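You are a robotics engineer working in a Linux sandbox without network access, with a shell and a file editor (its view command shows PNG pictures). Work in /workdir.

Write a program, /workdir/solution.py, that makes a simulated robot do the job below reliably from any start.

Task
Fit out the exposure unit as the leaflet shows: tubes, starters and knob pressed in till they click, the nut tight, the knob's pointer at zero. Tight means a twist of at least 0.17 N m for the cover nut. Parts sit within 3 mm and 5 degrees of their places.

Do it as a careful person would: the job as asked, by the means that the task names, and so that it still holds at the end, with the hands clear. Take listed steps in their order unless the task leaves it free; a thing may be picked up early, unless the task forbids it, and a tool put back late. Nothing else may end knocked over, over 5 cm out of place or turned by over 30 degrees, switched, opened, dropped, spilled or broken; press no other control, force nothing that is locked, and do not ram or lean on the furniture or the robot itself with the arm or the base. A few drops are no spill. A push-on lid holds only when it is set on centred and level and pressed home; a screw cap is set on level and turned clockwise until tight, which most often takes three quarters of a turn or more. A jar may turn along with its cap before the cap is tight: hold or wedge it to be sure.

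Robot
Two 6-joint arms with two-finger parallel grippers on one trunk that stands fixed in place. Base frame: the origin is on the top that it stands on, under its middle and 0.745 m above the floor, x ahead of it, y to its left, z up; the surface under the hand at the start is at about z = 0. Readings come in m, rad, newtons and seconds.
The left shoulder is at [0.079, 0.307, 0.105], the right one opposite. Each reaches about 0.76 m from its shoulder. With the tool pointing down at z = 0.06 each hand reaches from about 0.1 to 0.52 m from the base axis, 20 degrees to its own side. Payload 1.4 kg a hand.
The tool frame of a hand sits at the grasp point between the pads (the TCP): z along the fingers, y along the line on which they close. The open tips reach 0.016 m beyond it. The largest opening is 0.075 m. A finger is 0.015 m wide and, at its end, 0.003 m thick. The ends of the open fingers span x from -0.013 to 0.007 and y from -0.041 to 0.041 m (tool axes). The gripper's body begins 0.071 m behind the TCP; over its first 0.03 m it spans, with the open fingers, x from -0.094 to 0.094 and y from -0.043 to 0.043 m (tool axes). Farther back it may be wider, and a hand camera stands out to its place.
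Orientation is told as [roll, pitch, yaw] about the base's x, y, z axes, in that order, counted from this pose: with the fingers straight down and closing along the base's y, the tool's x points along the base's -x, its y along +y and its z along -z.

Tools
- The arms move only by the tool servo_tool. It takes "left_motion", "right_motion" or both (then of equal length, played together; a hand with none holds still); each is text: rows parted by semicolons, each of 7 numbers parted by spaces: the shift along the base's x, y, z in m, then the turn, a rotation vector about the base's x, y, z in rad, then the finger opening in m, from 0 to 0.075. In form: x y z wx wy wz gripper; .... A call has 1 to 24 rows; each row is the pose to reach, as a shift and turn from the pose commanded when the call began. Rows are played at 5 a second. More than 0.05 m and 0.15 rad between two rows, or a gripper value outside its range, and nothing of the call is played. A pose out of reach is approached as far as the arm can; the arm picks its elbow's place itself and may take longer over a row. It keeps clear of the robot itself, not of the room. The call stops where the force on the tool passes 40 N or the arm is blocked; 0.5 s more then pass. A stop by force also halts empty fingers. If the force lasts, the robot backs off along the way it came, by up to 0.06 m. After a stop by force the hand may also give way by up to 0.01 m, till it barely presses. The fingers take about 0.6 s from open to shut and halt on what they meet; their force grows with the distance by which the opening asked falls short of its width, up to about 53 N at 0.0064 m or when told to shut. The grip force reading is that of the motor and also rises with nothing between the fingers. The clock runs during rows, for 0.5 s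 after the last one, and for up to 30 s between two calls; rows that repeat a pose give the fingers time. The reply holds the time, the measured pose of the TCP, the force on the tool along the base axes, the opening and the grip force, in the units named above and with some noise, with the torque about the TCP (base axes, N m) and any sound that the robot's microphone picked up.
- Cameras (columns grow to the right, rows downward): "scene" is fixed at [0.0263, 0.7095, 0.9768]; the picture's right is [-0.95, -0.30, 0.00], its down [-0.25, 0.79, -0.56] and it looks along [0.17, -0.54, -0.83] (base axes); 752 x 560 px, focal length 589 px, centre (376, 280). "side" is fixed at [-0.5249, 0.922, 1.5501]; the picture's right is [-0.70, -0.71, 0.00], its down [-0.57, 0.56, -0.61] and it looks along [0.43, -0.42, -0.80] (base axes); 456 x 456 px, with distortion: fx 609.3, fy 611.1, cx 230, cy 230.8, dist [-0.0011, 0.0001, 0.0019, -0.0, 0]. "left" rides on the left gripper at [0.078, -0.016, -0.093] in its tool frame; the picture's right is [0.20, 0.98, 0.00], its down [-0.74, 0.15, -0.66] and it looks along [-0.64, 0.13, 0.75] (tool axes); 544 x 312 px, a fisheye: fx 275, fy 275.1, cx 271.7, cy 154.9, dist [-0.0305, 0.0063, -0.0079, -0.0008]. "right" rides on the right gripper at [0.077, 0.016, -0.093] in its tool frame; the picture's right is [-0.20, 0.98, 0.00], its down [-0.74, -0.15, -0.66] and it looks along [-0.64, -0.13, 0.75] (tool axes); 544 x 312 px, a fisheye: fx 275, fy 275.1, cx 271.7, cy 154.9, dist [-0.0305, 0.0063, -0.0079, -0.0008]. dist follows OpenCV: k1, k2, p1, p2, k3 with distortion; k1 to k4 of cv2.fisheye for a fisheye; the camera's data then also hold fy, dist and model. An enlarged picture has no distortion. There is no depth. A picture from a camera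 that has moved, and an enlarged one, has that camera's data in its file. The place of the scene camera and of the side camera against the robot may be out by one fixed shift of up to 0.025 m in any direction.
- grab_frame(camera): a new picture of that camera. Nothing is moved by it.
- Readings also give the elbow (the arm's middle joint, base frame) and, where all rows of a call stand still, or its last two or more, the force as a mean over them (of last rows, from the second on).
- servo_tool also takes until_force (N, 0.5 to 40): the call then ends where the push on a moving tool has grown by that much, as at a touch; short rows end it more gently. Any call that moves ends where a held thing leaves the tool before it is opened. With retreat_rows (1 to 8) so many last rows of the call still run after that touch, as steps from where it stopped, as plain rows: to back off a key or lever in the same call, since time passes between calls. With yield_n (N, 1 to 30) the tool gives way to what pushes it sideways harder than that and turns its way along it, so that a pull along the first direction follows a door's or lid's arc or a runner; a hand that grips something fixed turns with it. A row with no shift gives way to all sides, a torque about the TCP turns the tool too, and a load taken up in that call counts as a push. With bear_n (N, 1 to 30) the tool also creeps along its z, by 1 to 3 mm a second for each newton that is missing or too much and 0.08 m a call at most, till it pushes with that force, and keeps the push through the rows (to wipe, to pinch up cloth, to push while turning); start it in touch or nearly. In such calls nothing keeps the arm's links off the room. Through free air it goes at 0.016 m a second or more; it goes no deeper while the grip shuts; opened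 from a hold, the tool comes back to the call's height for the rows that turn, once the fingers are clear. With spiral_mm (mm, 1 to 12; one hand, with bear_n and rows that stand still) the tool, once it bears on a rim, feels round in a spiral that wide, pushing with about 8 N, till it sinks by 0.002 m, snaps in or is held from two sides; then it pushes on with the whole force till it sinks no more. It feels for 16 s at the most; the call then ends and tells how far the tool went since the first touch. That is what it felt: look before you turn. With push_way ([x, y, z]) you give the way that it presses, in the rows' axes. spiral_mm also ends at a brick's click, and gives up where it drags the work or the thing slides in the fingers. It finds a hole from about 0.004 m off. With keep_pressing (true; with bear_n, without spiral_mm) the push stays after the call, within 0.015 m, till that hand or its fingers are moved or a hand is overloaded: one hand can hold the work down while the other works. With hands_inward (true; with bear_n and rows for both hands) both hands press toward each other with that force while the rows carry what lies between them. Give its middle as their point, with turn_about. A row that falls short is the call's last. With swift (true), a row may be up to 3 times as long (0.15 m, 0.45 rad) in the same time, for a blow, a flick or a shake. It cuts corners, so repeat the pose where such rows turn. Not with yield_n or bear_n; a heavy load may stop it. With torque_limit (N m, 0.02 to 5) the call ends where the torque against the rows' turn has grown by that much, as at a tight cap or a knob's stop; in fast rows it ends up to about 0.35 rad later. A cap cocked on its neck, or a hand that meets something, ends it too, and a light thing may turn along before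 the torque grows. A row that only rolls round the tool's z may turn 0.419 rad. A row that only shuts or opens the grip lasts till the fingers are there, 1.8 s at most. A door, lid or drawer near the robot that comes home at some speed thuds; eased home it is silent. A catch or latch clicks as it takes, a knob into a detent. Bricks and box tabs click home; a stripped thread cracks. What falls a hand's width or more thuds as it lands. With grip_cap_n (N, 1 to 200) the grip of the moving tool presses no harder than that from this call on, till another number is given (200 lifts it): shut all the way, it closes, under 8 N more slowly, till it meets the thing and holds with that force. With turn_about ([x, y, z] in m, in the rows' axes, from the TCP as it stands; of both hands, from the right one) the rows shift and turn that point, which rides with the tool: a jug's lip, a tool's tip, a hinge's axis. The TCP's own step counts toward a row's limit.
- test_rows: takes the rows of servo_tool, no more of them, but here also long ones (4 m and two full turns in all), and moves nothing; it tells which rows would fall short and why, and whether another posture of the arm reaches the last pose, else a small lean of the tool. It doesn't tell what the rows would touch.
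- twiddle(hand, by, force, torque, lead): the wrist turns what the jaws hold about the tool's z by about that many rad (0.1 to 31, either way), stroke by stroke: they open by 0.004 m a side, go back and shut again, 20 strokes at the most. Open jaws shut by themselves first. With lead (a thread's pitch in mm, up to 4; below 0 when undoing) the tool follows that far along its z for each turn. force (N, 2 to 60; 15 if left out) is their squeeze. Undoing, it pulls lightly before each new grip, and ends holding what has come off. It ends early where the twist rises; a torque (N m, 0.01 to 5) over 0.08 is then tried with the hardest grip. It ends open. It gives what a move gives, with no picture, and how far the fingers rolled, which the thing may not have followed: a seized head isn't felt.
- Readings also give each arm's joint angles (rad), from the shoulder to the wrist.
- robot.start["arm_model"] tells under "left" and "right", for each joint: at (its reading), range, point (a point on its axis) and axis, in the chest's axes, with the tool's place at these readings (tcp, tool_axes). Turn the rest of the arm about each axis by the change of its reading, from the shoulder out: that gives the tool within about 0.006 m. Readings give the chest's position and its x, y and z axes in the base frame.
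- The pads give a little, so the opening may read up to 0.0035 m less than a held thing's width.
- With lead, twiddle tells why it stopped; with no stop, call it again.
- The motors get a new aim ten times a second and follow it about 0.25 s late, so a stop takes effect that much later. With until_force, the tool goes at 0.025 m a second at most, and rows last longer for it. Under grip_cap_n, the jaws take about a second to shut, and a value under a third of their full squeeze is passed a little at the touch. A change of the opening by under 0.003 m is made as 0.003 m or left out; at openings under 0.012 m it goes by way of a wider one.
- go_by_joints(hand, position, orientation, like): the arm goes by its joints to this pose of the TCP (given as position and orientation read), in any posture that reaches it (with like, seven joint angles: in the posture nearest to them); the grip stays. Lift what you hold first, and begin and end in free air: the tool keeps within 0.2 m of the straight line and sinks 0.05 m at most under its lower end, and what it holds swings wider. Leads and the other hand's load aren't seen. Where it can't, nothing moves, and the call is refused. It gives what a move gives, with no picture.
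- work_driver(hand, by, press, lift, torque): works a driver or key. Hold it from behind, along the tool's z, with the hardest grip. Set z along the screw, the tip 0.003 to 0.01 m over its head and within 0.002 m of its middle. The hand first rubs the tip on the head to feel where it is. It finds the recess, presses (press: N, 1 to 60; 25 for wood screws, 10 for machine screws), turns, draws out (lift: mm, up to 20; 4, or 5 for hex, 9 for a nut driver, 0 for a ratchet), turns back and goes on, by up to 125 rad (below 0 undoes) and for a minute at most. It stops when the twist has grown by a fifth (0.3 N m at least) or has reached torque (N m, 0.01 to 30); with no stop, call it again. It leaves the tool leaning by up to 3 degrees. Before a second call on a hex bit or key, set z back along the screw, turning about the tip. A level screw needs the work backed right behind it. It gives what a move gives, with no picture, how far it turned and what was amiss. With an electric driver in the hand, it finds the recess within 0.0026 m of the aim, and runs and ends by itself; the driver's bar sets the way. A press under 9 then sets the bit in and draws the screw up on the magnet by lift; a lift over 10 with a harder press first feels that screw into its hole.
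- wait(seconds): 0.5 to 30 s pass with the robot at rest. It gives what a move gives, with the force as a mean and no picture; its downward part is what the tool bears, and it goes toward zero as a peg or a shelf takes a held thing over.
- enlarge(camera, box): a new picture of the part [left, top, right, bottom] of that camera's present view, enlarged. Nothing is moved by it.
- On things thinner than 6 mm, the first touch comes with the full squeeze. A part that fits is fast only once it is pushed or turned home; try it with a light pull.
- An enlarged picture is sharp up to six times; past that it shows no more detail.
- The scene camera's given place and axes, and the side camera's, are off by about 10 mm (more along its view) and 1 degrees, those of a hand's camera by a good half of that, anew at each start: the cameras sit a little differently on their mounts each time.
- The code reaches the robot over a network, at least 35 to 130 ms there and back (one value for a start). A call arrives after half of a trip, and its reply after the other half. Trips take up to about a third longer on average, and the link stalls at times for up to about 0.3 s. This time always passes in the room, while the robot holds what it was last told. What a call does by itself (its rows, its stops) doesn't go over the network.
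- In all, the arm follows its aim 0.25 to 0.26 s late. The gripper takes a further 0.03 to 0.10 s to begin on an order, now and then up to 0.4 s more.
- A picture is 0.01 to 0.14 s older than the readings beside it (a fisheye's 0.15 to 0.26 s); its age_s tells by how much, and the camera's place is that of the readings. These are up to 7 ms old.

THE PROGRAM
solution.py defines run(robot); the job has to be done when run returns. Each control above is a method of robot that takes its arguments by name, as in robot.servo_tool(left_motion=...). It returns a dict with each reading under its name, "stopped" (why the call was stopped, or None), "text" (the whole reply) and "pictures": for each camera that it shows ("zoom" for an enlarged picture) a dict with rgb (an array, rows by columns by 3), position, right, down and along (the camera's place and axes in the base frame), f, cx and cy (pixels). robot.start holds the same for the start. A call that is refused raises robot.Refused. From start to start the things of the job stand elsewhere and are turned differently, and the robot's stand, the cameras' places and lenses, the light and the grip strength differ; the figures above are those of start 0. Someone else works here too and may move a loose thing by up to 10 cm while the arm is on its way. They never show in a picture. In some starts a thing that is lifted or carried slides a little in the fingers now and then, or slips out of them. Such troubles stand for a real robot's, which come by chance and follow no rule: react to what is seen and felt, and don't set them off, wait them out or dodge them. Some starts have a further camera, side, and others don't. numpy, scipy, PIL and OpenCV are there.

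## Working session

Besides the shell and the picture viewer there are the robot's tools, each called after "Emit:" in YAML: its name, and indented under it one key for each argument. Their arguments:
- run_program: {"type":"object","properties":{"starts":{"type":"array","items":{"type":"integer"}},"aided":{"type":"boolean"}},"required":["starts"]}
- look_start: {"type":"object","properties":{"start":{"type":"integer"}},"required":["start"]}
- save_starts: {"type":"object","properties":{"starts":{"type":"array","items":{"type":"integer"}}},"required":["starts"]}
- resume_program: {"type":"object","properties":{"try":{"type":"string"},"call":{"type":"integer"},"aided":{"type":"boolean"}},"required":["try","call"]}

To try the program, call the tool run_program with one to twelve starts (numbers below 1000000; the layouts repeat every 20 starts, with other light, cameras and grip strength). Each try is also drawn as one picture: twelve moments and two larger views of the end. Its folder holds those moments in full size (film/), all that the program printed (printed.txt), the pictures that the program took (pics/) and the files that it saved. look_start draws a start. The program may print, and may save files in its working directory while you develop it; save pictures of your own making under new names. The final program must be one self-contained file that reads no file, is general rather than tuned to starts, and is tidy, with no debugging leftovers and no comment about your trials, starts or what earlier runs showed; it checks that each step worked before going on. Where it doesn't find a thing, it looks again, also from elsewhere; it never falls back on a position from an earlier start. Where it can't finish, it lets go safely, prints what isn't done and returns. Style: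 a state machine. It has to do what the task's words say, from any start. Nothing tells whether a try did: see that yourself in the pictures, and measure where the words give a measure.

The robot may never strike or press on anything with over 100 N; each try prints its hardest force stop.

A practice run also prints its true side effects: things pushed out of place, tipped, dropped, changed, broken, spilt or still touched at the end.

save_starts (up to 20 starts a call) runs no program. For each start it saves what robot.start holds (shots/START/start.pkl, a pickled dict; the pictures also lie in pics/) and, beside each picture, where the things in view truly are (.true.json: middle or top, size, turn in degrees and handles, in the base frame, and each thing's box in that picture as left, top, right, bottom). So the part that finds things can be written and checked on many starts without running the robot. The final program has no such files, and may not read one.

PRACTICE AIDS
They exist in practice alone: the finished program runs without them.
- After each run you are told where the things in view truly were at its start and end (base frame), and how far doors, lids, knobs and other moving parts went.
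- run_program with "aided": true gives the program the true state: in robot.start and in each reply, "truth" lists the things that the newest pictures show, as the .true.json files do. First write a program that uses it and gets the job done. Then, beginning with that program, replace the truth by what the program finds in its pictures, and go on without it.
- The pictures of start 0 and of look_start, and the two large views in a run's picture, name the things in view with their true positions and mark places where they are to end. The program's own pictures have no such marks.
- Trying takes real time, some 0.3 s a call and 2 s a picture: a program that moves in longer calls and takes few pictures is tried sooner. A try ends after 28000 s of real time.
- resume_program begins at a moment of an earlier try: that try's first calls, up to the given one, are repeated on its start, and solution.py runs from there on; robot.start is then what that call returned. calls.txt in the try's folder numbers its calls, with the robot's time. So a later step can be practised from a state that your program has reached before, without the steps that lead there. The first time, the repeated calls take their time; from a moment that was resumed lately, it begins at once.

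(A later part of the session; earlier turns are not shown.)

View /workdir/pics/m.png

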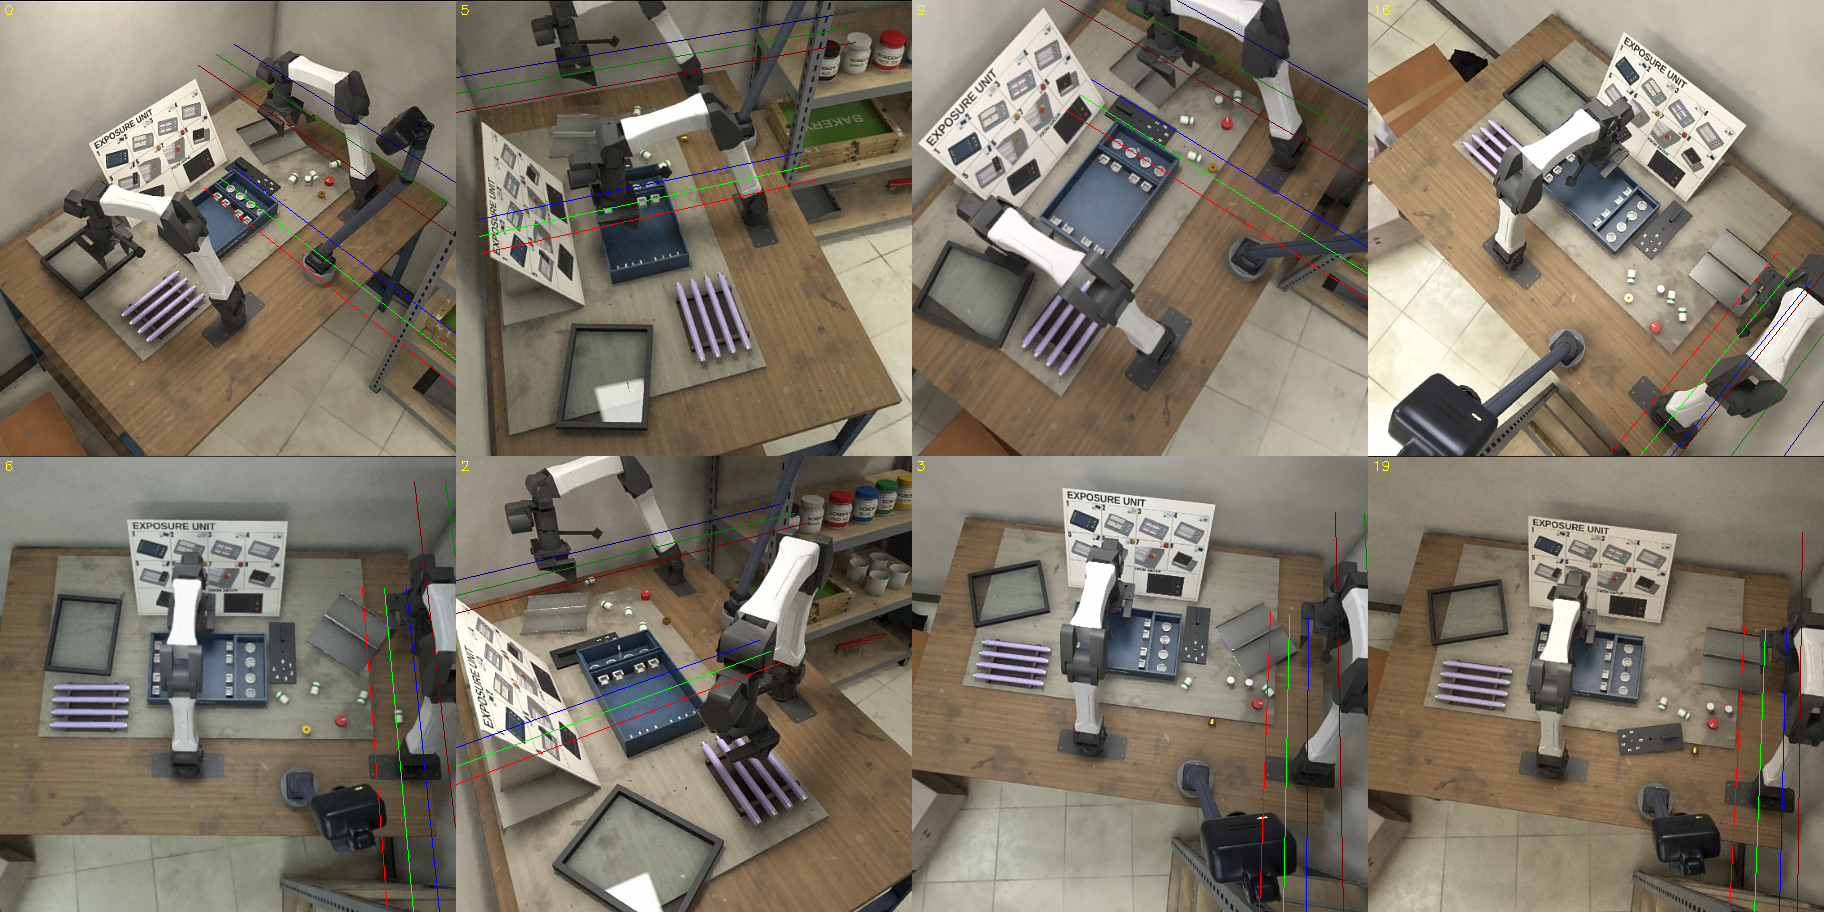

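```bash
cd /workdir && ls && wc -l src/*.py
```

```text
M.pkl
calib_unit.py
calib_unit2.py
calib_views.pkl
devlib.py
err1.py
err2.py
err3.py
exp1.py
exp2.py
exp3.py
exp4.py
exp5.py
mont.py
pics
runs
shots
solution.py
src
stairs.pkl
start0
t1.py
t2.py
t3.py
t4.py
t5.py
t6.py
   94 src/a_base.py
  285 src/b_vision.py
  160 src/c_models.py
   77 src/d_linkage.py
   43 src/dev.py
  206 src/e_arm.py
   36 src/kin.py
  901 total
```

```bash
cd /workdir && cat src/a_base.py src/b_vision.py
```

```text
import copy
import itertools

import cv2
import numpy as np
from scipy import ndimage
from scipy.spatial.transform import Rotation

# ---------------------------------------------------------------- rigid motions

DEG = np.pi / 180
EX, EY, EZ = np.eye(3)
DOWN = np.diag([-1.0, 1.0, -1.0])
norm = np.linalg.norm


def rot(v):
    return cv2.Rodrigues(np.asarray(v, float))[0]


def rotvec(R):
    return Rotation.from_matrix(R).as_rotvec()


def unit(v):
    return v / (norm(v, axis=-1, keepdims=True) + 1e-12)


def wrap(angle, period=2 * np.pi):
    return (angle + period / 2) % period - period / 2


def pose(p=(0, 0, 0), R=None, yaw=0.0):
    T = np.eye(4)
    T[:3, :3] = rot(EZ * yaw) if R is None else R
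    T[:3, 3] = p
    return T


def inv(T):
    return np.linalg.inv(T)


def apply(T, P):
    return np.asarray(P, float) @ T[:3, :3].T + T[:3, 3]


def apply_all(poses, P):
    return P @ np.swapaxes(poses[:, :3, :3], 1, 2) + poses[:, None, :3, 3]


def raised(T, height):
    return pose(EZ * height) @ T


def moved(T, shift=(0, 0, 0), turn=(0, 0, 0)):
    """T shifted, and turned about its own origin, along the axes of the outer frame."""
    return pose(T[:3, 3] + shift, rot(turn) @ T[:3, :3])


def gap(A, B):
    """The shift and turn that take pose B to pose A."""
    return np.r_[A[:3, 3] - B[:3, 3], rotvec(A[:3, :3] @ B[:3, :3].T)]


def yaw_of(T):
    return np.arctan2(T[1, 0], T[0, 0])


def squared_up(R):
    u, _, v = np.linalg.svd(R)
    return u @ v


def turn_onto(a, b):
    """The shortest rotation that takes direction a to direction b."""
    axis = np.cross(a, b)
    return rot(unit(axis) * np.arctan2(norm(axis), a @ b))


def spread(shift, turn, R=np.eye(3)):
    """Covariance of a pose from its deviations (m, degrees) along the axes R."""
    S = np.r_[np.broadcast_to(shift, 3), np.broadcast_to(turn, 3) * DEG]
    B = np.kron(np.eye(2), R)
    return B @ np.diag(S ** 2) @ B.T


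def lever(arm):
    """Maps a shift and turn at one point to those of a point that lies `arm` from it."""
    B = np.eye(6)
    B[:3, 3:] = np.cross(np.eye(3), arm).T
    return B


# ---------------------------------------------------------------- pictures and model fitting

GROUND, BLUE, WHITE, BLACK, STEEL, GREEN, RED, BRASS, VIOLET, HAND = range(10)
PAINT = np.array([(150, 138, 118), (65, 90, 125), (235, 230, 222), (50, 50, 50), (150, 148, 145), (45, 140, 75),
                  (205, 40, 40), (175, 125, 25), (180, 165, 220), (50, 50, 50)], float)
CHANNELS = np.array([[1 / 3, 1 / 3, 1 / 3], [-1, 0, 1], [-0.6, 1.2, -0.6]])


class View:
    """A picture with its camera. `T` is the camera's pose as far as it is known."""

    def __init__(self, picture):
        self.rgb = np.asarray(picture["rgb"])
        axes = np.array([picture["right"], picture["down"], picture["along"]], float).T
        self.T = pose(picture["position"], squared_up(axes))
        self.f = np.array([picture["f"], picture.get("fy", picture["f"])], float)
        self.c = np.array([picture["cx"], picture["cy"]], float) - 0.5
        self.k = np.array(picture["dist"], float) if picture.get("model") == "fisheye" else None
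        self.size = np.array(self.rgb.shape[1::-1])
        self.channels = (self.rgb.astype(np.float32) @ CHANNELS.T).astype(np.float32)
        self.cover = []
        self.slopes = {}

    def bend(self, angle):
        return angle * (1 + sum(k * angle ** (2 * i + 2) for i, k in enumerate(self.k)))

    def project(self, P):
        X = (P - self.T[:3, 3]) @ self.T[:3, :3]
        if self.k is None:
            return X[..., :2] / np.maximum(X[..., 2:], 1e-4) * self.f + self.c
        r = norm(X[..., :2], axis=-1, keepdims=True) + 1e-12
        return X[..., :2] / r * self.bend(np.minimum(np.arctan2(r, X[..., 2:]), 1.4)) * self.f + self.c

    def rays(self, uv):
        m = (np.asarray(uv, float) - self.c) / self.f
        if self.k is not None:
            r = norm(m, axis=-1, keepdims=True) + 1e-12
            angles = np.linspace(0, 1.4, 200)
            m = m / r * np.tan(np.interp(r, self.bend(angles), angles))
        return unit(np.concatenate([m, np.ones_like(m[..., :1])], -1)) @ self.T[:3, :3].T

    def on_level(self, uv, z):
        """Where the rays through these pixels meet the level plane at height z."""
        d = self.rays(uv)
        return self.T[:3, 3] + d * ((z - self.T[2, 3]) / np.minimum(d[..., 2:], -1e-3))

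    def inside(self, uv, margin=3):
        ok = np.all((uv >= margin) & (uv <= self.size - 1 - margin), axis=-1)
        if self.k is not None:
            ok &= norm((uv - self.c) / self.f, axis=-1) < 0.98
        return ok

    def pixel_size(self, p):
        return norm(p - self.T[:3, 3], axis=-1) / self.f[0]

    def slope(self, blur):
        """Colour gradients (rows, columns, direction, channel), scaled to read as the height of a step."""
        if blur not in self.slopes:
            soft = cv2.GaussianBlur(self.channels, (0, 0), blur)
            both = [cv2.Sobel(soft, cv2.CV_32F, dx, 1 - dx, ksize=1) for dx in (1, 0)]
            self.slopes = {blur: np.stack(both, 2) * (1.25 * blur)}
        return self.slopes[blur]


def box(x0, x1, y0, y1, z0, z1, paint):
    return wedge(z0, (x0, x1, y0, y1), z1, (x0, x1, y0, y1), paint)


def wedge(z0, section0, z1, section1, paint):
    """The block between two level rectangles (x0, x1, y0, y1): its eight corners and its paint."""
    levels = sorted([(z0, section0), (z1, section1)])
    return [(x, y, z) for z, s in levels for x in sorted(s[:2]) for y in sorted(s[2:])], paint


class Shape:
    """A rigid model made of blocks and of rounds along z (x, y, radius, bore, z0, z1, paint)."""

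    FACES = np.array([(0, 1, 2), (4, 6, 5), (0, 4, 1), (2, 3, 6), (0, 2, 4), (1, 5, 3)])
    EDGES = np.array([(a, a | bit) for a in range(8) for bit in (1, 2, 4) if not a & bit])

    def __init__(self, blocks=(), rounds=()):
        self.corners = np.array([corners for corners, _ in blocks], float).reshape(-1, 8, 3)
        self.paints = np.array([paint for _, paint in blocks], int)
        self.rounds = np.array(rounds, float).reshape(-1, 7)
        a, b, c = (self.corners[:, self.FACES[:, k]] for k in range(3))
        self.normals = unit(np.cross(b - a, c - a))
        self.offsets = (self.normals * a).sum(2)
        self.points = self.edges(np.zeros(3), lambda at: np.full(len(at), 0.004))[0]
        self.lo, self.hi = self.points.min(0), self.points.max(0)

    def contains(self, P, margin):
        """Which of the points lie in the shape grown by the margin."""
        x, y, r, _, z0, z1, _ = self.rounds.T
        in_block = (np.einsum("...i,kfi->...kf", P, self.normals) < self.offsets + margin).all(-1).any(-1)
        X, Y, Z = np.moveaxis(P[..., None], -2, 0)
        return in_block | ((np.hypot(X - x, Y - y) < r + margin) & (Z > z0 - margin) & (Z < z1 + margin)).any(-1)

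    @staticmethod
    def passing(eye, d, centres, radii):
        """The pairs of a ray and a ball that it passes through."""
        to = centres - eye
        return np.nonzero((to ** 2).sum(1) - (d @ to.T) ** 2 < radii ** 2)

    def block_hits(self, eye, d):
        centres = self.corners.mean(1)
        ray, k = self.passing(eye, d, centres, norm(self.corners - centres[:, None], axis=2).max(1))
        rate = np.einsum("pfi,pi->pf", self.normals[k], d[ray])
        t = (self.offsets - self.normals @ eye)[k] / np.where(rate == 0, 1e-12, rate)
        enter = np.where(rate < 0, t, -np.inf)
        hit = enter.max(1) <= np.where(rate < 0, np.inf, t).min(1)
        ray, k, enter = ray[hit], k[hit], enter[hit]
        yield ray, enter.max(1), self.paints[k], self.normals[k, enter.argmax(1)]

    def round_hits(self, eye, d):
        x, y, r, _, z0, z1, _ = self.rounds.T
        ray, k = self.passing(eye, d, np.c_[x, y, (z0 + z1) / 2], np.hypot(r, (z1 - z0) / 2))
        x, y, r, bore, z0, z1, paint = self.rounds[k].T
        flat, rise, e = d[ray] * (1, 1, 0), d[ray, 2] + 1e-12, np.c_[eye[0] - x, eye[1] - y, 0 * x]
        a, b = (flat ** 2).sum(1) + 1e-12, (flat * e).sum(1)
        for radius, side in ((r, 1), (bore, -1)):
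            root = b * b - a * ((e * e).sum(1) - radius ** 2)
            t = (-b - side * np.sqrt(np.abs(root))) / a
            hit = (root > 0) & (eye[2] + t * rise > z0) & (eye[2] + t * rise < z1)
            yield ray[hit], t[hit], paint[hit], side * unit(e + t[:, None] * flat)[hit]
        t = (np.where(rise < 0, z1, z0) - eye[2]) / rise
        off = norm(e + t[:, None] * flat, axis=1)
        hit = (off < r) & (off >= bore)
        yield ray[hit], t[hit], paint[hit], -np.sign(rise[hit])[:, None] * EZ

    def hits(self, eye, d):
        """All that the rays d from eye meet: the ray's number, depth, paint and surface normal."""
        if len(self.corners):
            yield from self.block_hits(eye, d)
        if len(self.rounds):
            yield from self.round_hits(eye, d)

    def edges(self, eye, step):
        """Points and directions on all that may show as an edge from eye; step(points) gives their spacing."""
        lines, P, D = [self.corners[:, self.EDGES].reshape(-1, 2, 3)], [], []
        for x, y, r, bore, z0, z1, _ in self.rounds:
            for radius, z in itertools.product((r, bore)[:1 + (bore > 0)], (z0, z1)):
                count = np.clip(2 * np.pi * radius / step(np.array([[x, y, z]]))[0], 8, 48)
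                a = np.linspace(0, 2 * np.pi, int(count), endpoint=False)
                P.append(np.c_[x + radius * np.cos(a), y + radius * np.sin(a), np.full(len(a), z)])
                D.append(np.c_[-np.sin(a), np.cos(a), 0 * a])
            e = eye[:2] - (x, y)
            for side in (-1, 1):
                a = np.arctan2(e[1], e[0]) + side * np.arccos(r / max(norm(e), r))
                lines.append([[(x + r * np.cos(a), y + r * np.sin(a), z) for z in (z0, z1)]])
        start, end = np.concatenate(lines).transpose(1, 0, 2)
        counts = np.minimum(np.rint(norm(end - start, axis=1) / step((start + end) / 2)), 90).astype(int)
        line = np.repeat(np.arange(len(counts)), counts)
        share = (np.arange(len(line)) - (counts.cumsum() - counts)[line] + 0.5) / counts[line]
        P.append(start[line] + share[:, None] * (end - start)[line])
        D.append(unit(end - start)[line])
        return np.vstack(P), np.vstack(D)


def cast(bodies, eye, d):
    """Depth, paint and surface normal of what the rays d from eye meet first among the (shape, pose) pairs."""
    depth, paint, normal = np.full(len(d), np.inf), np.zeros(len(d), int), np.tile(EZ, (len(d), 1))
    for shape, T in bodies:
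        for ray, t, colour, n in shape.hits(apply(inv(T), eye), d @ T[:3, :3]):
            nearer = np.flatnonzero((t > 0) & (t < depth[ray]))
            k = nearer[np.argsort(-t[nearer])]
            depth[ray[k]], paint[ray[k]], normal[ray[k]] = t[k], colour[k], n[k] @ T[:3, :3].T
    return depth, paint, normal


class Outline:
    """The edge points of a shape that a view shows, with the change of colour to expect across each."""

    def __init__(self, view, shape, T, others=(), spacing=7, clip=True):
        eye = view.T[:3, 3]
        P, D = shape.edges(apply(inv(T), eye), lambda at: spacing * view.pixel_size(apply(T, at)))
        W = apply(T, P)
        uv = view.project(W)
        along = (view.project(W + 1e-4 * D @ T[:3, :3].T) - uv) / 1e-4
        reach = norm(W - eye, axis=1)
        keep = ((W - eye) @ view.T[:3, 2] > 0.02) & (norm(along, axis=1) * reach > 0.25 * view.f[0])
        self.total = int(keep.sum())
        if clip:
            keep &= view.inside(uv)
        P, uv, reach, n = P[keep], uv[keep], reach[keep], unit(along[keep]) @ [[0, 1], [-1, 0]]
        bodies = [(shape, T), *others, *view.cover]
        pixel, rays = reach / view.f[0], [view.rays(uv + s * n) for s in (-0.3, 0.3)]
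        (ta, pa, na), (tb, pb, nb) = (cast(bodies, eye, d) for d in rays)
        behind = (np.minimum([ta, tb], 9) - reach) / pixel
        touch = (np.abs(behind * (np.array(rays) * [na, nb]).sum(2)) < 1) & (np.abs(behind) < 25)
        seen = touch.any(0) & (touch | (behind > -2.5)).all(0) & (pa != HAND) & (pb != HAND)
        keep = seen & ((pa != pb) | ((na * nb).sum(1) < 0.6) | (~touch & (behind > 10)).any(0))
        _, first = np.unique(np.round(P * 5000), axis=0, return_index=True)
        keep &= np.isin(np.arange(len(P)), first)
        self.view, self.P, self.n = view, P[keep], n[keep]
        pa, pb, na, nb = pa[keep], pb[keep], na[keep], nb[keep]
        a, b = (PAINT[p] * (0.55 + 0.45 * np.maximum(m[:, 2:], 0)) @ CHANNELS.T for p, m in ((pa, na), (pb, nb)))
        change = b - a
        vague = ((pa == GROUND) | (pb == GROUND)) & (pa != BLACK) & (pb != BLACK)
        change[vague, 0] *= 0.25
        self.signed = (norm(change, axis=1) > 28) & (pa != STEEL) & (pb != STEEL) & ((pa != pb) | (pa == WHITE))
        self.change = unit(change)
        self.weight = np.where(self.signed, 1.0, 0.6)

    def response(self, step):
        """How much the colour steps (points, ..., channel) look like each point's edge, from 0 to 1."""
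        extra = (slice(None),) + (None,) * (step.ndim - 2)
        size = np.where(self.signed[extra], np.maximum((step * self.change[extra]).sum(-1), 0), norm(step, axis=-1))
        return size ** 2 / (size ** 2 + np.where(self.signed, 22.0, 14.0)[extra] ** 2), size

    def score(self, T, shifts, blur):
        """The mean response with the shape at T moved by each of the shifts."""
        uv = self.view.project(apply(T, self.P)[:, None] + shifts[None])
        u, v = np.moveaxis(np.clip(np.rint(uv), 0, self.view.size - 1).astype(int), -1, 0)
        slope = self.view.slope(blur)[v, u]
        step = slope[:, :, 0] * self.n[:, :1, None] + slope[:, :, 1] * self.n[:, 1:, None]
        good = np.where(self.view.inside(uv), self.response(step)[0], 0.25)
        return self.weight @ good / max(self.weight.sum(), 8)

    def candidates(self, T, width):
        """Edges found across each point within `width` pixels: their offsets and strengths."""
        uv = self.view.project(apply(T, self.P))
        s = np.arange(-width - 2.0, width + 2.1, 0.5)
        across = uv[:, None] + s[None, :, None] * self.n[:, None]
        tangent = (self.n @ [[0, -1], [1, 0]])[:, None]
        colour = sum(cv2.remap(self.view.channels, (across + t * tangent).astype(np.float32), None, cv2.INTER_LINEAR,
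                               borderMode=cv2.BORDER_REPLICATE) for t in (-2, -1, 0, 1, 2)) / 5
        good, size = self.response(ndimage.gaussian_filter1d(colour, 1.6, axis=1, order=1) * 6.0)
        left, middle, right = size[:, :-2], size[:, 1:-1], size[:, 2:]
        peak = (middle > left) & (middle >= right)
        offset = s[1:-1] + 0.25 * (left - right) / np.where(peak, left - 2 * middle + right, -1e9)
        return offset, np.where(peak, good[:, 1:-1], 0)

    def jacobian(self, T):
        W = apply(T, self.P)
        uv = self.view.project(W)
        push = np.stack([((self.view.project(W + 1e-5 * e) - uv) * self.n).sum(1) / 1e-5 for e in np.eye(3)], 1)
        return np.c_[push, np.cross(W - T[:3, 3], push)]


class Fit:
    """A shape's pose refined on the edges in some views, from a guess T with covariance `prior`."""

    def __init__(self, views, shape, T, prior, others=(), widths=(12, 6, 3, 1.5, 1), spacing=7, centre=None):
        belief = np.linalg.inv(prior + 1e-12 * np.eye(6))
        centre = T if centre is None else centre
        self.T, self.cov, self.support, self.points = T, prior, 0.0, 0
        for width in widths:
            outlines = [o for o in (Outline(v, shape, self.T, others, spacing) for v in views) if len(o.P)]
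            if not outlines:
                self.support, self.points = 0.0, 0
                return
            found = [o.candidates(self.T, int(np.ceil(2.5 * width))) for o in outlines]
            offset, strength = (np.vstack(part) for part in zip(*found))
            J = np.vstack([o.jacobian(self.T) for o in outlines])
            weight = np.concatenate([o.weight for o in outlines])
            drift, step = gap(self.T, centre), np.zeros(6)
            for sigma in width * np.array([1, 1, 0.8, 0.8, 0.6, 0.6]):
                near = strength * np.exp(-0.5 * ((offset - (J @ step)[:, None]) / sigma) ** 2)
                sure = near.sum(1)
                target = (near * offset).sum(1) / (sure + 1e-9)
                w = weight * sure / (sure + 0.25) / (sigma + 0.5) ** 2 * min(1.0, 80 / len(J))
                H = J.T @ (J * w[:, None]) + belief
                step = np.linalg.solve(H, J.T @ (w * target) - belief @ drift)
            self.T, self.cov = moved(self.T, step[:3], step[3:]), np.linalg.inv(H)
            close = strength * np.exp(-0.5 * ((offset - (J @ step)[:, None]) / 1.5) ** 2)
            self.support, self.points = float(weight @ close.max(1) / weight.sum()), len(J)


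def search(view, shape, poses, shifts, blur, others=(), keep=1, spacing=10):
    """The best few of all poses combined with all shifts, each with its score."""
    found = []
    for T in poses:
        outline = Outline(view, shape, T, others, spacing, clip=False)
        if len(outline.P):
            scores = np.concatenate([outline.score(T, part, blur) for part in np.array_split(shifts, 1 + len(shifts) // 800)])
            found.append((scores.max(), moved(T, shifts[scores.argmax()])))
    return sorted(found, key=lambda entry: -entry[0])[:keep]


def grid(reach, step, a=EX, b=EY):
    """Shifts that fill a disc in the plane of a and b."""
    ticks = np.arange(-np.ceil(reach / step), np.ceil(reach / step) + 1) * step
    return np.array([u * a + v * b for u in ticks for v in ticks if np.hypot(u, v) <= reach + step / 2])
```

```bash
cd /workdir && cat src/c_models.py src/d_linkage.py
```

```text
# ---------------------------------------------------------------- the kit and the hand
# The world frame is the unit's: its origin is the unit's middle on the board's top, x points away from the robot.

TABLE = -0.009
FLOOR, RIM, LEDGE = 0.006, 0.055, 0.047
LAMP_BAY, TIMER_BAY = 0.041, -0.122
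HOLDERS, SOCKETS = (-0.067, -0.029, 0.029, 0.067), (-0.069, -0.024, 0.024, 0.069)


def unit_shape():
    blocks = [box(-0.1, 0.1, -0.165, 0.165, 0, FLOOR, BLUE), box(-0.096, 0.096, -0.083, -0.079, FLOOR, RIM, BLUE),
              box(-0.096, 0.096, -0.079, -0.074, FLOOR, LEDGE, BLUE), box(-0.096, 0.096, 0.156, 0.161, FLOOR, LEDGE, BLUE)]
    for s in (-1, 1):
        blocks += [box(s * 0.096, s * 0.1, -0.165, 0.165, 0, RIM, BLUE), box(-0.1, 0.1, s * 0.161, s * 0.165, 0, RIM, BLUE),
                   box(s * 0.089, s * 0.096, -0.161, -0.083, FLOOR, LEDGE, BLUE)]
        mouth, end, back = LAMP_BAY + s * np.array([0.094, 0.1073, 0.112])
        for x in HOLDERS:
            blocks += [box(x - 0.012, x + 0.012, mouth, back, FLOOR, 0.0194, WHITE),
                       box(x - 0.012, x + 0.012, end, back, FLOOR, 0.0318, WHITE)]
            blocks += [box(x + k * 0.0085, x + k * 0.012, mouth, back, FLOOR, 0.0318, WHITE) for k in (-1, 1)]
    rounds = [(0, TIMER_BAY, 0.003, 0, FLOOR, 0.066, STEEL)]
    for x in SOCKETS:
        rounds += [(x, TIMER_BAY, 0.0145, 0.0111, FLOOR, 0.016, WHITE), (x, TIMER_BAY, 0.0111, 0, FLOOR, 0.008, WHITE)]
    return Shape(blocks, rounds)


UNIT = unit_shape()

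TIP, FRONT = 0.016, 0.006
FINGER = [(0, 0.0113, 0, 0.0029), (0.0243, 0.0325, 0.0004, 0.0066), (0.044, 0.0498, 0.0016, 0.013),
          (0.058, 0.07, 0.002, 0.019), (0.066, 0.098, 0.0025, 0.0235), (0.085, 0.098, 0.0025, 0.024)]
MOUNT = pose((0.0773, -0.016, -0.093), rot((-0.5995, -0.488, 1.3037)))


def hand_shape(opening, shown=0, slack=0.0):
    """The hand in the tool frame, grown by `slack`; the `shown` pieces nearest to the tips count as a model to fit.

    FINGER lists a finger's sections: height over the tip, width, inner face and outer face."""
    blocks = [box(-0.092, 0.012, -0.052, 0.052, -0.095, -0.066, HAND)]
    for side in (-1, 1):
        cuts = [(TIP - h + slack, (FRONT - width - slack, FRONT + h / 60 + slack, side * (opening / 2 + inner - slack),
                                   side * (opening / 2 + outer + slack))) for h, width, inner, outer in FINGER]
        blocks += [wedge(*a, *b, BLACK if k < shown else HAND) for k, (a, b) in enumerate(zip(cuts, cuts[1:]))]
    return Shape(blocks)


def hand_points(opening):
    """Points on the underside of the hand in the tool frame: those of the fingers, and those of the body."""
    h = np.r_[np.arange(0, 0.03, 0.003), np.arange(0.03, 0.07, 0.005)]
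    width, inner, outer = (np.interp(h, *np.array(FINGER)[:, [0, k]].T) for k in (1, 2, 3))
    lines = [(0, inner), (1, inner), (0, outer), (0.5, outer), (1, outer)]
    fingers = [np.c_[FRONT - back * width, side * (opening / 2 + y), TIP - h] for back, y in lines for side in (-1, 1)]
    rail = itertools.product((-0.092, -0.06, -0.025, 0.012), np.linspace(-0.052, 0.052, 9), [-0.068])
    camera = itertools.product((0.066, 0.08), (-0.03, -0.015, 0, 0.015, 0.03), [-0.076])
    behind = itertools.product([0.094], (-0.03, -0.015, 0, 0.015, 0.03), [-0.092])
    return np.vstack(fingers), np.array([*rail, *camera, *behind, (0.03, 0, -0.1), (0.05, 0, -0.095)])


def grips(points, closing, approach, tilts, depth):
    """Tool poses that pinch at the points, with the tips `depth` past them, tilted about the closing direction."""
    poses = []
    for point, y, tilt in itertools.product(points, (np.array(closing), -np.array(closing)), tilts):
        z = rot(y * tilt * DEG) @ approach
        poses.append(pose(point + z * (depth - TIP), np.c_[np.cross(y, z), y, z]))
    return np.array(poses)


def spins(count, span=2 * np.pi):
    return np.array([pose(yaw=span * k / count) for k in range(count)])


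def combine(A, B):
    return (A[:, None] @ B[None]).reshape(-1, 4, 4)


class Kind:
    """A kind of part: its model, where it can be gripped, and where and how it goes into the unit.

    turns: the motions that leave the part as it is. entry: the height over its seat at which it first meets the unit.
    lift: the height from which it has to come straight down. press: the push that makes it click (N), if any."""

    def __init__(self, name, shape, width, grips, turns, seats, entry, lift, press=0.0, drop=0.0):
        self.name, self.shape, self.width, self.turns, self.seats = name, shape, width, turns, seats
        self.entry, self.lift, self.press, self.drop = entry, lift, press, drop
        self.round = len(turns) > 2
        self.radius = norm(shape.points, axis=1).max()
        pads = np.vstack(hand_points(width + 0.004))
        self.grips = np.array([G for G in grips if not shape.contains(apply(G, pads), 0.0005).any()])

    def nearest(self, T, other):
        """Of the poses that look just like T, the one nearest to the other."""
        if self.round:
            axis = T[:3, 2] * (np.sign(T[:3, 2] @ other[:3, 2]) if self is TUBE else 1)
            return pose(T[:3, 3], turn_onto(other[:3, 2], axis) @ other[:3, :3])
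        return min(T @ self.turns, key=lambda turned: norm(gap(turned, other)[3:]))

    def tidy(self, T):
        """The pose of a lying round part with its x axis up, so that its grips come out level."""
        if not self.round or abs(T[2, 2]) > 0.9:
            return T
        y = unit(np.cross(T[:3, 2], EZ))
        return pose(T[:3, 3], np.c_[np.cross(y, T[:3, 2]), y, T[:3, 2]])


TILTS, STEEP = np.arange(-40, 41, 8), np.r_[-np.arange(46, 71, 6), np.arange(46, 71, 6)]
ALONG_Y = np.c_[EZ, EX, EY]


def round_grips(height, depth, lying_depth):
    return np.vstack([combine(spins(12, np.pi), grips([EZ * height], EY, -EZ, TILTS, depth)),
                      grips([EZ * height], EY, -EZ, STEEP, lying_depth)])


REFLECTOR = Kind(
    "reflector",
    Shape([box(-0.0945, 0.0945, -0.0925, 0.0925, -0.012, -0.011, STEEL), box(-0.0018, 0.0018, -0.0925, 0.0925, -0.011, 0.0115, STEEL),
           *[box(s * 0.093, s * 0.0945, -0.0925, 0.0925, -0.011, -0.0003, STEEL) for s in (-1, 1)]]),
    0.0036, grips([(0, y, 0.003) for y in (-0.04, -0.02, 0, 0.02, 0.04)], EX, -EZ, TILTS, 0.009), spins(2),
    [pose((0, LAMP_BAY, FLOOR + 0.012))], entry=RIM - FLOOR, lift=0.06)
TUBE = Kind(
    "tube",
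    Shape(rounds=[(0, 0, 0.0077, 0, -0.098, 0.098, VIOLET), (0, 0, 0.0077, 0, -0.106, -0.098, STEEL), (0, 0, 0.0077, 0, 0.098, 0.106, STEEL)]),
    0.015, grips([EZ * z for z in (-0.05, 0, 0.05)], EY, -EX, TILTS, 0.007),
    np.array([pose(R=rot(EX * flip) @ rot(EZ * roll)) for flip in (0, np.pi) for roll in (0, -0.15, 0.15)]),
    [pose((x, LAMP_BAY, 0.027), ALONG_Y) for x in HOLDERS], entry=0.0125, lift=0.04, press=20)
STARTER = Kind(
    "starter",
    Shape(rounds=[(0, 0, 0.0107, 0, -0.0175, 0.0034, WHITE), (0, 0, 0.0107, 0, 0.0034, 0.0105, GREEN), (0, 0, 0.0107, 0, 0.0105, 0.0175, WHITE)]),
    0.021, round_grips(0.01, 0.007, 0.005), spins(24),
    [pose((x, TIMER_BAY, 0.0255)) for x in SOCKETS], entry=0.008, lift=0.045, press=20)
COVER = Kind(
    "timer cover",
    Shape([box(-0.095, 0.095, -0.038, 0.038, -0.013, -0.005, BLACK), box(0.03, 0.08, -0.0043, 0.0043, -0.005, 0.013, BLACK)],
          [(-0.056, 0, 0.0027, 0, -0.005, 0.005, STEEL), (0, 0, 0.0033, 0, -0.005, -0.0049, STEEL)]),
    0.0086, grips([(x, 0, 0.005) for x in (0.038, 0.05)], EY, -EZ, TILTS, 0.007), spins(1),
    [pose((0, TIMER_BAY, LEDGE + 0.013))], entry=0.019, lift=0.03)
NUT = Kind(
    "nut",
    Shape(rounds=[(0, 0, 0.012, 0.0033, -0.003, 0.0082, BRASS), (0, 0, 0.0075, 0.0033, -0.0082, -0.003, BRASS)]),
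    0.024, round_grips(0.003, 0.006, 0.005), spins(24),
    [pose((0, TIMER_BAY, RIM + 0.0082))], entry=0.011, lift=0.022)
KNOB = Kind(
    "knob",
    Shape([box(0.002, 0.0135, -0.0014, 0.0014, 0.0087, 0.009, WHITE)], [(0, 0, 0.015, 0, -0.009, 0.0087, RED)]),
    0.03, round_grips(0.002, 0.006, 0.005), spins(1),
    [pose((-0.056, TIMER_BAY, RIM + 0.009))], entry=0.01, lift=0.025, press=20)
PANE = Kind(
    "pane",
    Shape([box(s * 0.083, s * 0.095, -0.119, 0.119, -0.009, 0.0087, BLACK) for s in (-1, 1)]
          + [box(-0.083, 0.083, s * 0.107, s * 0.119, -0.009, 0.0087, BLACK) for s in (-1, 1)]),
    0.012, combine(spins(2), np.vstack([grips([(0.089, y, 0.003) for y in (-0.03, 0, 0.03)], EX, -EZ, TILTS, 0.006),
                                        grips([(x, 0.113, 0.003) for x in (-0.03, 0, 0.03)], EY, -EZ, TILTS, 0.006)])),
    spins(2), [pose((0, LAMP_BAY, LEDGE + 0.009))], entry=0.008, lift=0.025, drop=0.005)
KINDS = (REFLECTOR, TUBE, STARTER, COVER, NUT, KNOB, PANE)

BOARD_EDGES = (-0.195, 0.375, -0.47, 0.47)
BOARD = Shape([box(*BOARD_EDGES, TABLE, 0, GROUND)])
LEAFLET = Shape([wedge(0, (0.17, 0.37, -0.215, 0.215), 0.27, (0.31, 0.37, -0.215, 0.215), HAND)])
STAND = Shape([box(0.02, 0.1, y - 0.1, y + 0.1, 0, 0.022, HAND) for y in (-0.3, 0.3)],
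              [(0, 0, 0.05, 0, 0, 0.3, HAND), *[(0.06, y, 0.055, 0, 0, 0.16, HAND) for y in (-0.3, 0.3)]])
# ---------------------------------------------------------------- arm geometry

class Linkage:
    """Closed-form kinematics of an arm, for one set of joint angles or for many at once.

    The right arm is the mirror image of the left one. Poses are in the robot's base frame."""

    REACH, UPPER, FORE, WRIST, TOOL = 0.02, 0.264, np.array([-0.06, 0.245]), 0.074, np.array([0.044, 0, 0.1662])

    def __init__(self, model, chest, side):
        self.mirror = np.outer([1, side, 1, 1], [1, side, 1, 1])
        self.foot = (np.array([*model["point"][0][:2], model["point"][1][2]]) + chest) * (1, side, 1)
        self.low, self.high = np.array(model["range"])[[0, 1, 3, 4, 5, 6]].T
        self.side = side

    def frames(self, q):
        """For a left arm: a point on each joint's axis, those axes, and the tool's pose."""
        yaw, shoulder, elbow, wrist, swing, roll = np.moveaxis(np.asarray(q, float)[..., None], -2, 0)
        out = np.cos(yaw) * EX - np.sin(yaw) * EY
        across = np.cross(EZ, out)

        def pitched(angle):
            return np.cos(angle) * out - np.sin(angle) * EZ, np.sin(angle) * out + np.cos(angle) * EZ

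        fore, hand = pitched(shoulder + elbow), pitched(shoulder + elbow + wrist)
        p2 = self.foot + self.REACH * out
        p3 = p2 + self.UPPER * pitched(shoulder)[1]
        p4 = p3 + self.FORE[0] * fore[0] + self.FORE[1] * fore[1]
        p5 = p4 + self.WRIST * hand[1]
        z = np.sin(swing) * hand[1] - np.cos(swing) * across
        x = np.cos(roll) * hand[0] - np.sin(roll) * np.cross(z, hand[0])
        T = np.zeros(z.shape[:-1] + (4, 4))
        T[..., :3, :] = np.stack([x, np.cross(z, x), z, p5 + self.TOOL[0] * x + self.TOOL[2] * z], -1)
        T[..., 3, 3] = 1
        points = np.stack([self.foot + 0 * out, p2, p3, p4, p5, p5], -2)
        return points, np.stack([0 * out - EZ, across, across, across, -hand[0], -z], -2), T

    def forward(self, q):
        return self.frames(q)[2] * self.mirror

    def joints(self, q):
        """The places of the joints and their axes."""
        points, axes, _ = self.frames(q)
        return points * (1, self.side, 1), axes * (self.side, 1, self.side)

    def inverse(self, T):
        """The joint angles for tool poses T; not a number where a pose is out of reach."""
        T = T * self.mirror
        x, z = T[..., :3, 0], T[..., :3, 2]
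        w = T[..., :3, 3] - self.TOOL[0] * x - self.TOOL[2] * z - self.foot
        out = unit(w * (1, 1, 0))
        across = np.cross(EZ, out)
        swing = np.arccos(np.clip(-(z * across).sum(-1), -1, 1))
        pitch = np.arctan2(-(z * out).sum(-1), -z[..., 2]) + np.pi
        rest = np.cos(pitch)[..., None] * out - np.sin(pitch)[..., None] * EZ
        roll = np.arctan2(-(x * np.cross(z, rest)).sum(-1), (x * rest).sum(-1))
        r = (w * out).sum(-1) - self.REACH - self.WRIST * np.sin(pitch)
        h = w[..., 2] - self.WRIST * np.cos(pitch)
        fore = norm(self.FORE)
        cosine = (r * r + h * h - self.UPPER ** 2 - fore ** 2) / (2 * self.UPPER * fore)
        bend = np.arccos(np.where(np.abs(cosine) < 1, cosine, np.nan))
        shoulder = np.arctan2(r, h) - np.arctan2(fore * np.sin(bend), self.UPPER + fore * np.cos(bend))
        elbow = bend - np.arctan2(*self.FORE)
        return np.stack([np.arctan2(-out[..., 1], out[..., 0]), shoulder, elbow, pitch - shoulder - elbow, swing, roll], -1)

    def room(self, q):
        """How far the joint angles are from their limits and from the stretched elbow."""
        low = np.maximum(self.low, (-2.0, -1.3, 0.55, -1.5, 0.5, -3))
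        return np.nan_to_num(np.minimum(q - low, self.high - q).min(-1), nan=-9.0)

    def weight_torques(self, q):
        """The torque of the arm's own weight about each joint."""
        points, axes, T = self.frames(q)
        p2, p3, p4, p5 = (points[..., k, :] for k in (1, 2, 3, 4))
        masses = [(1, 1.0, (p2 + p3) / 2), (2, 0.9, (p3 + p4) / 2), (2, 0.45, p4), (3, 0.4, p5), (5, 0.9, p5 + 0.05 * T[..., :3, 2])]
        return sum((axes * np.cross(at[..., None, :] - points, -9.8 * kg * EZ)).sum(-1) * (np.arange(6) <= last)
                   for last, kg, at in masses)
```

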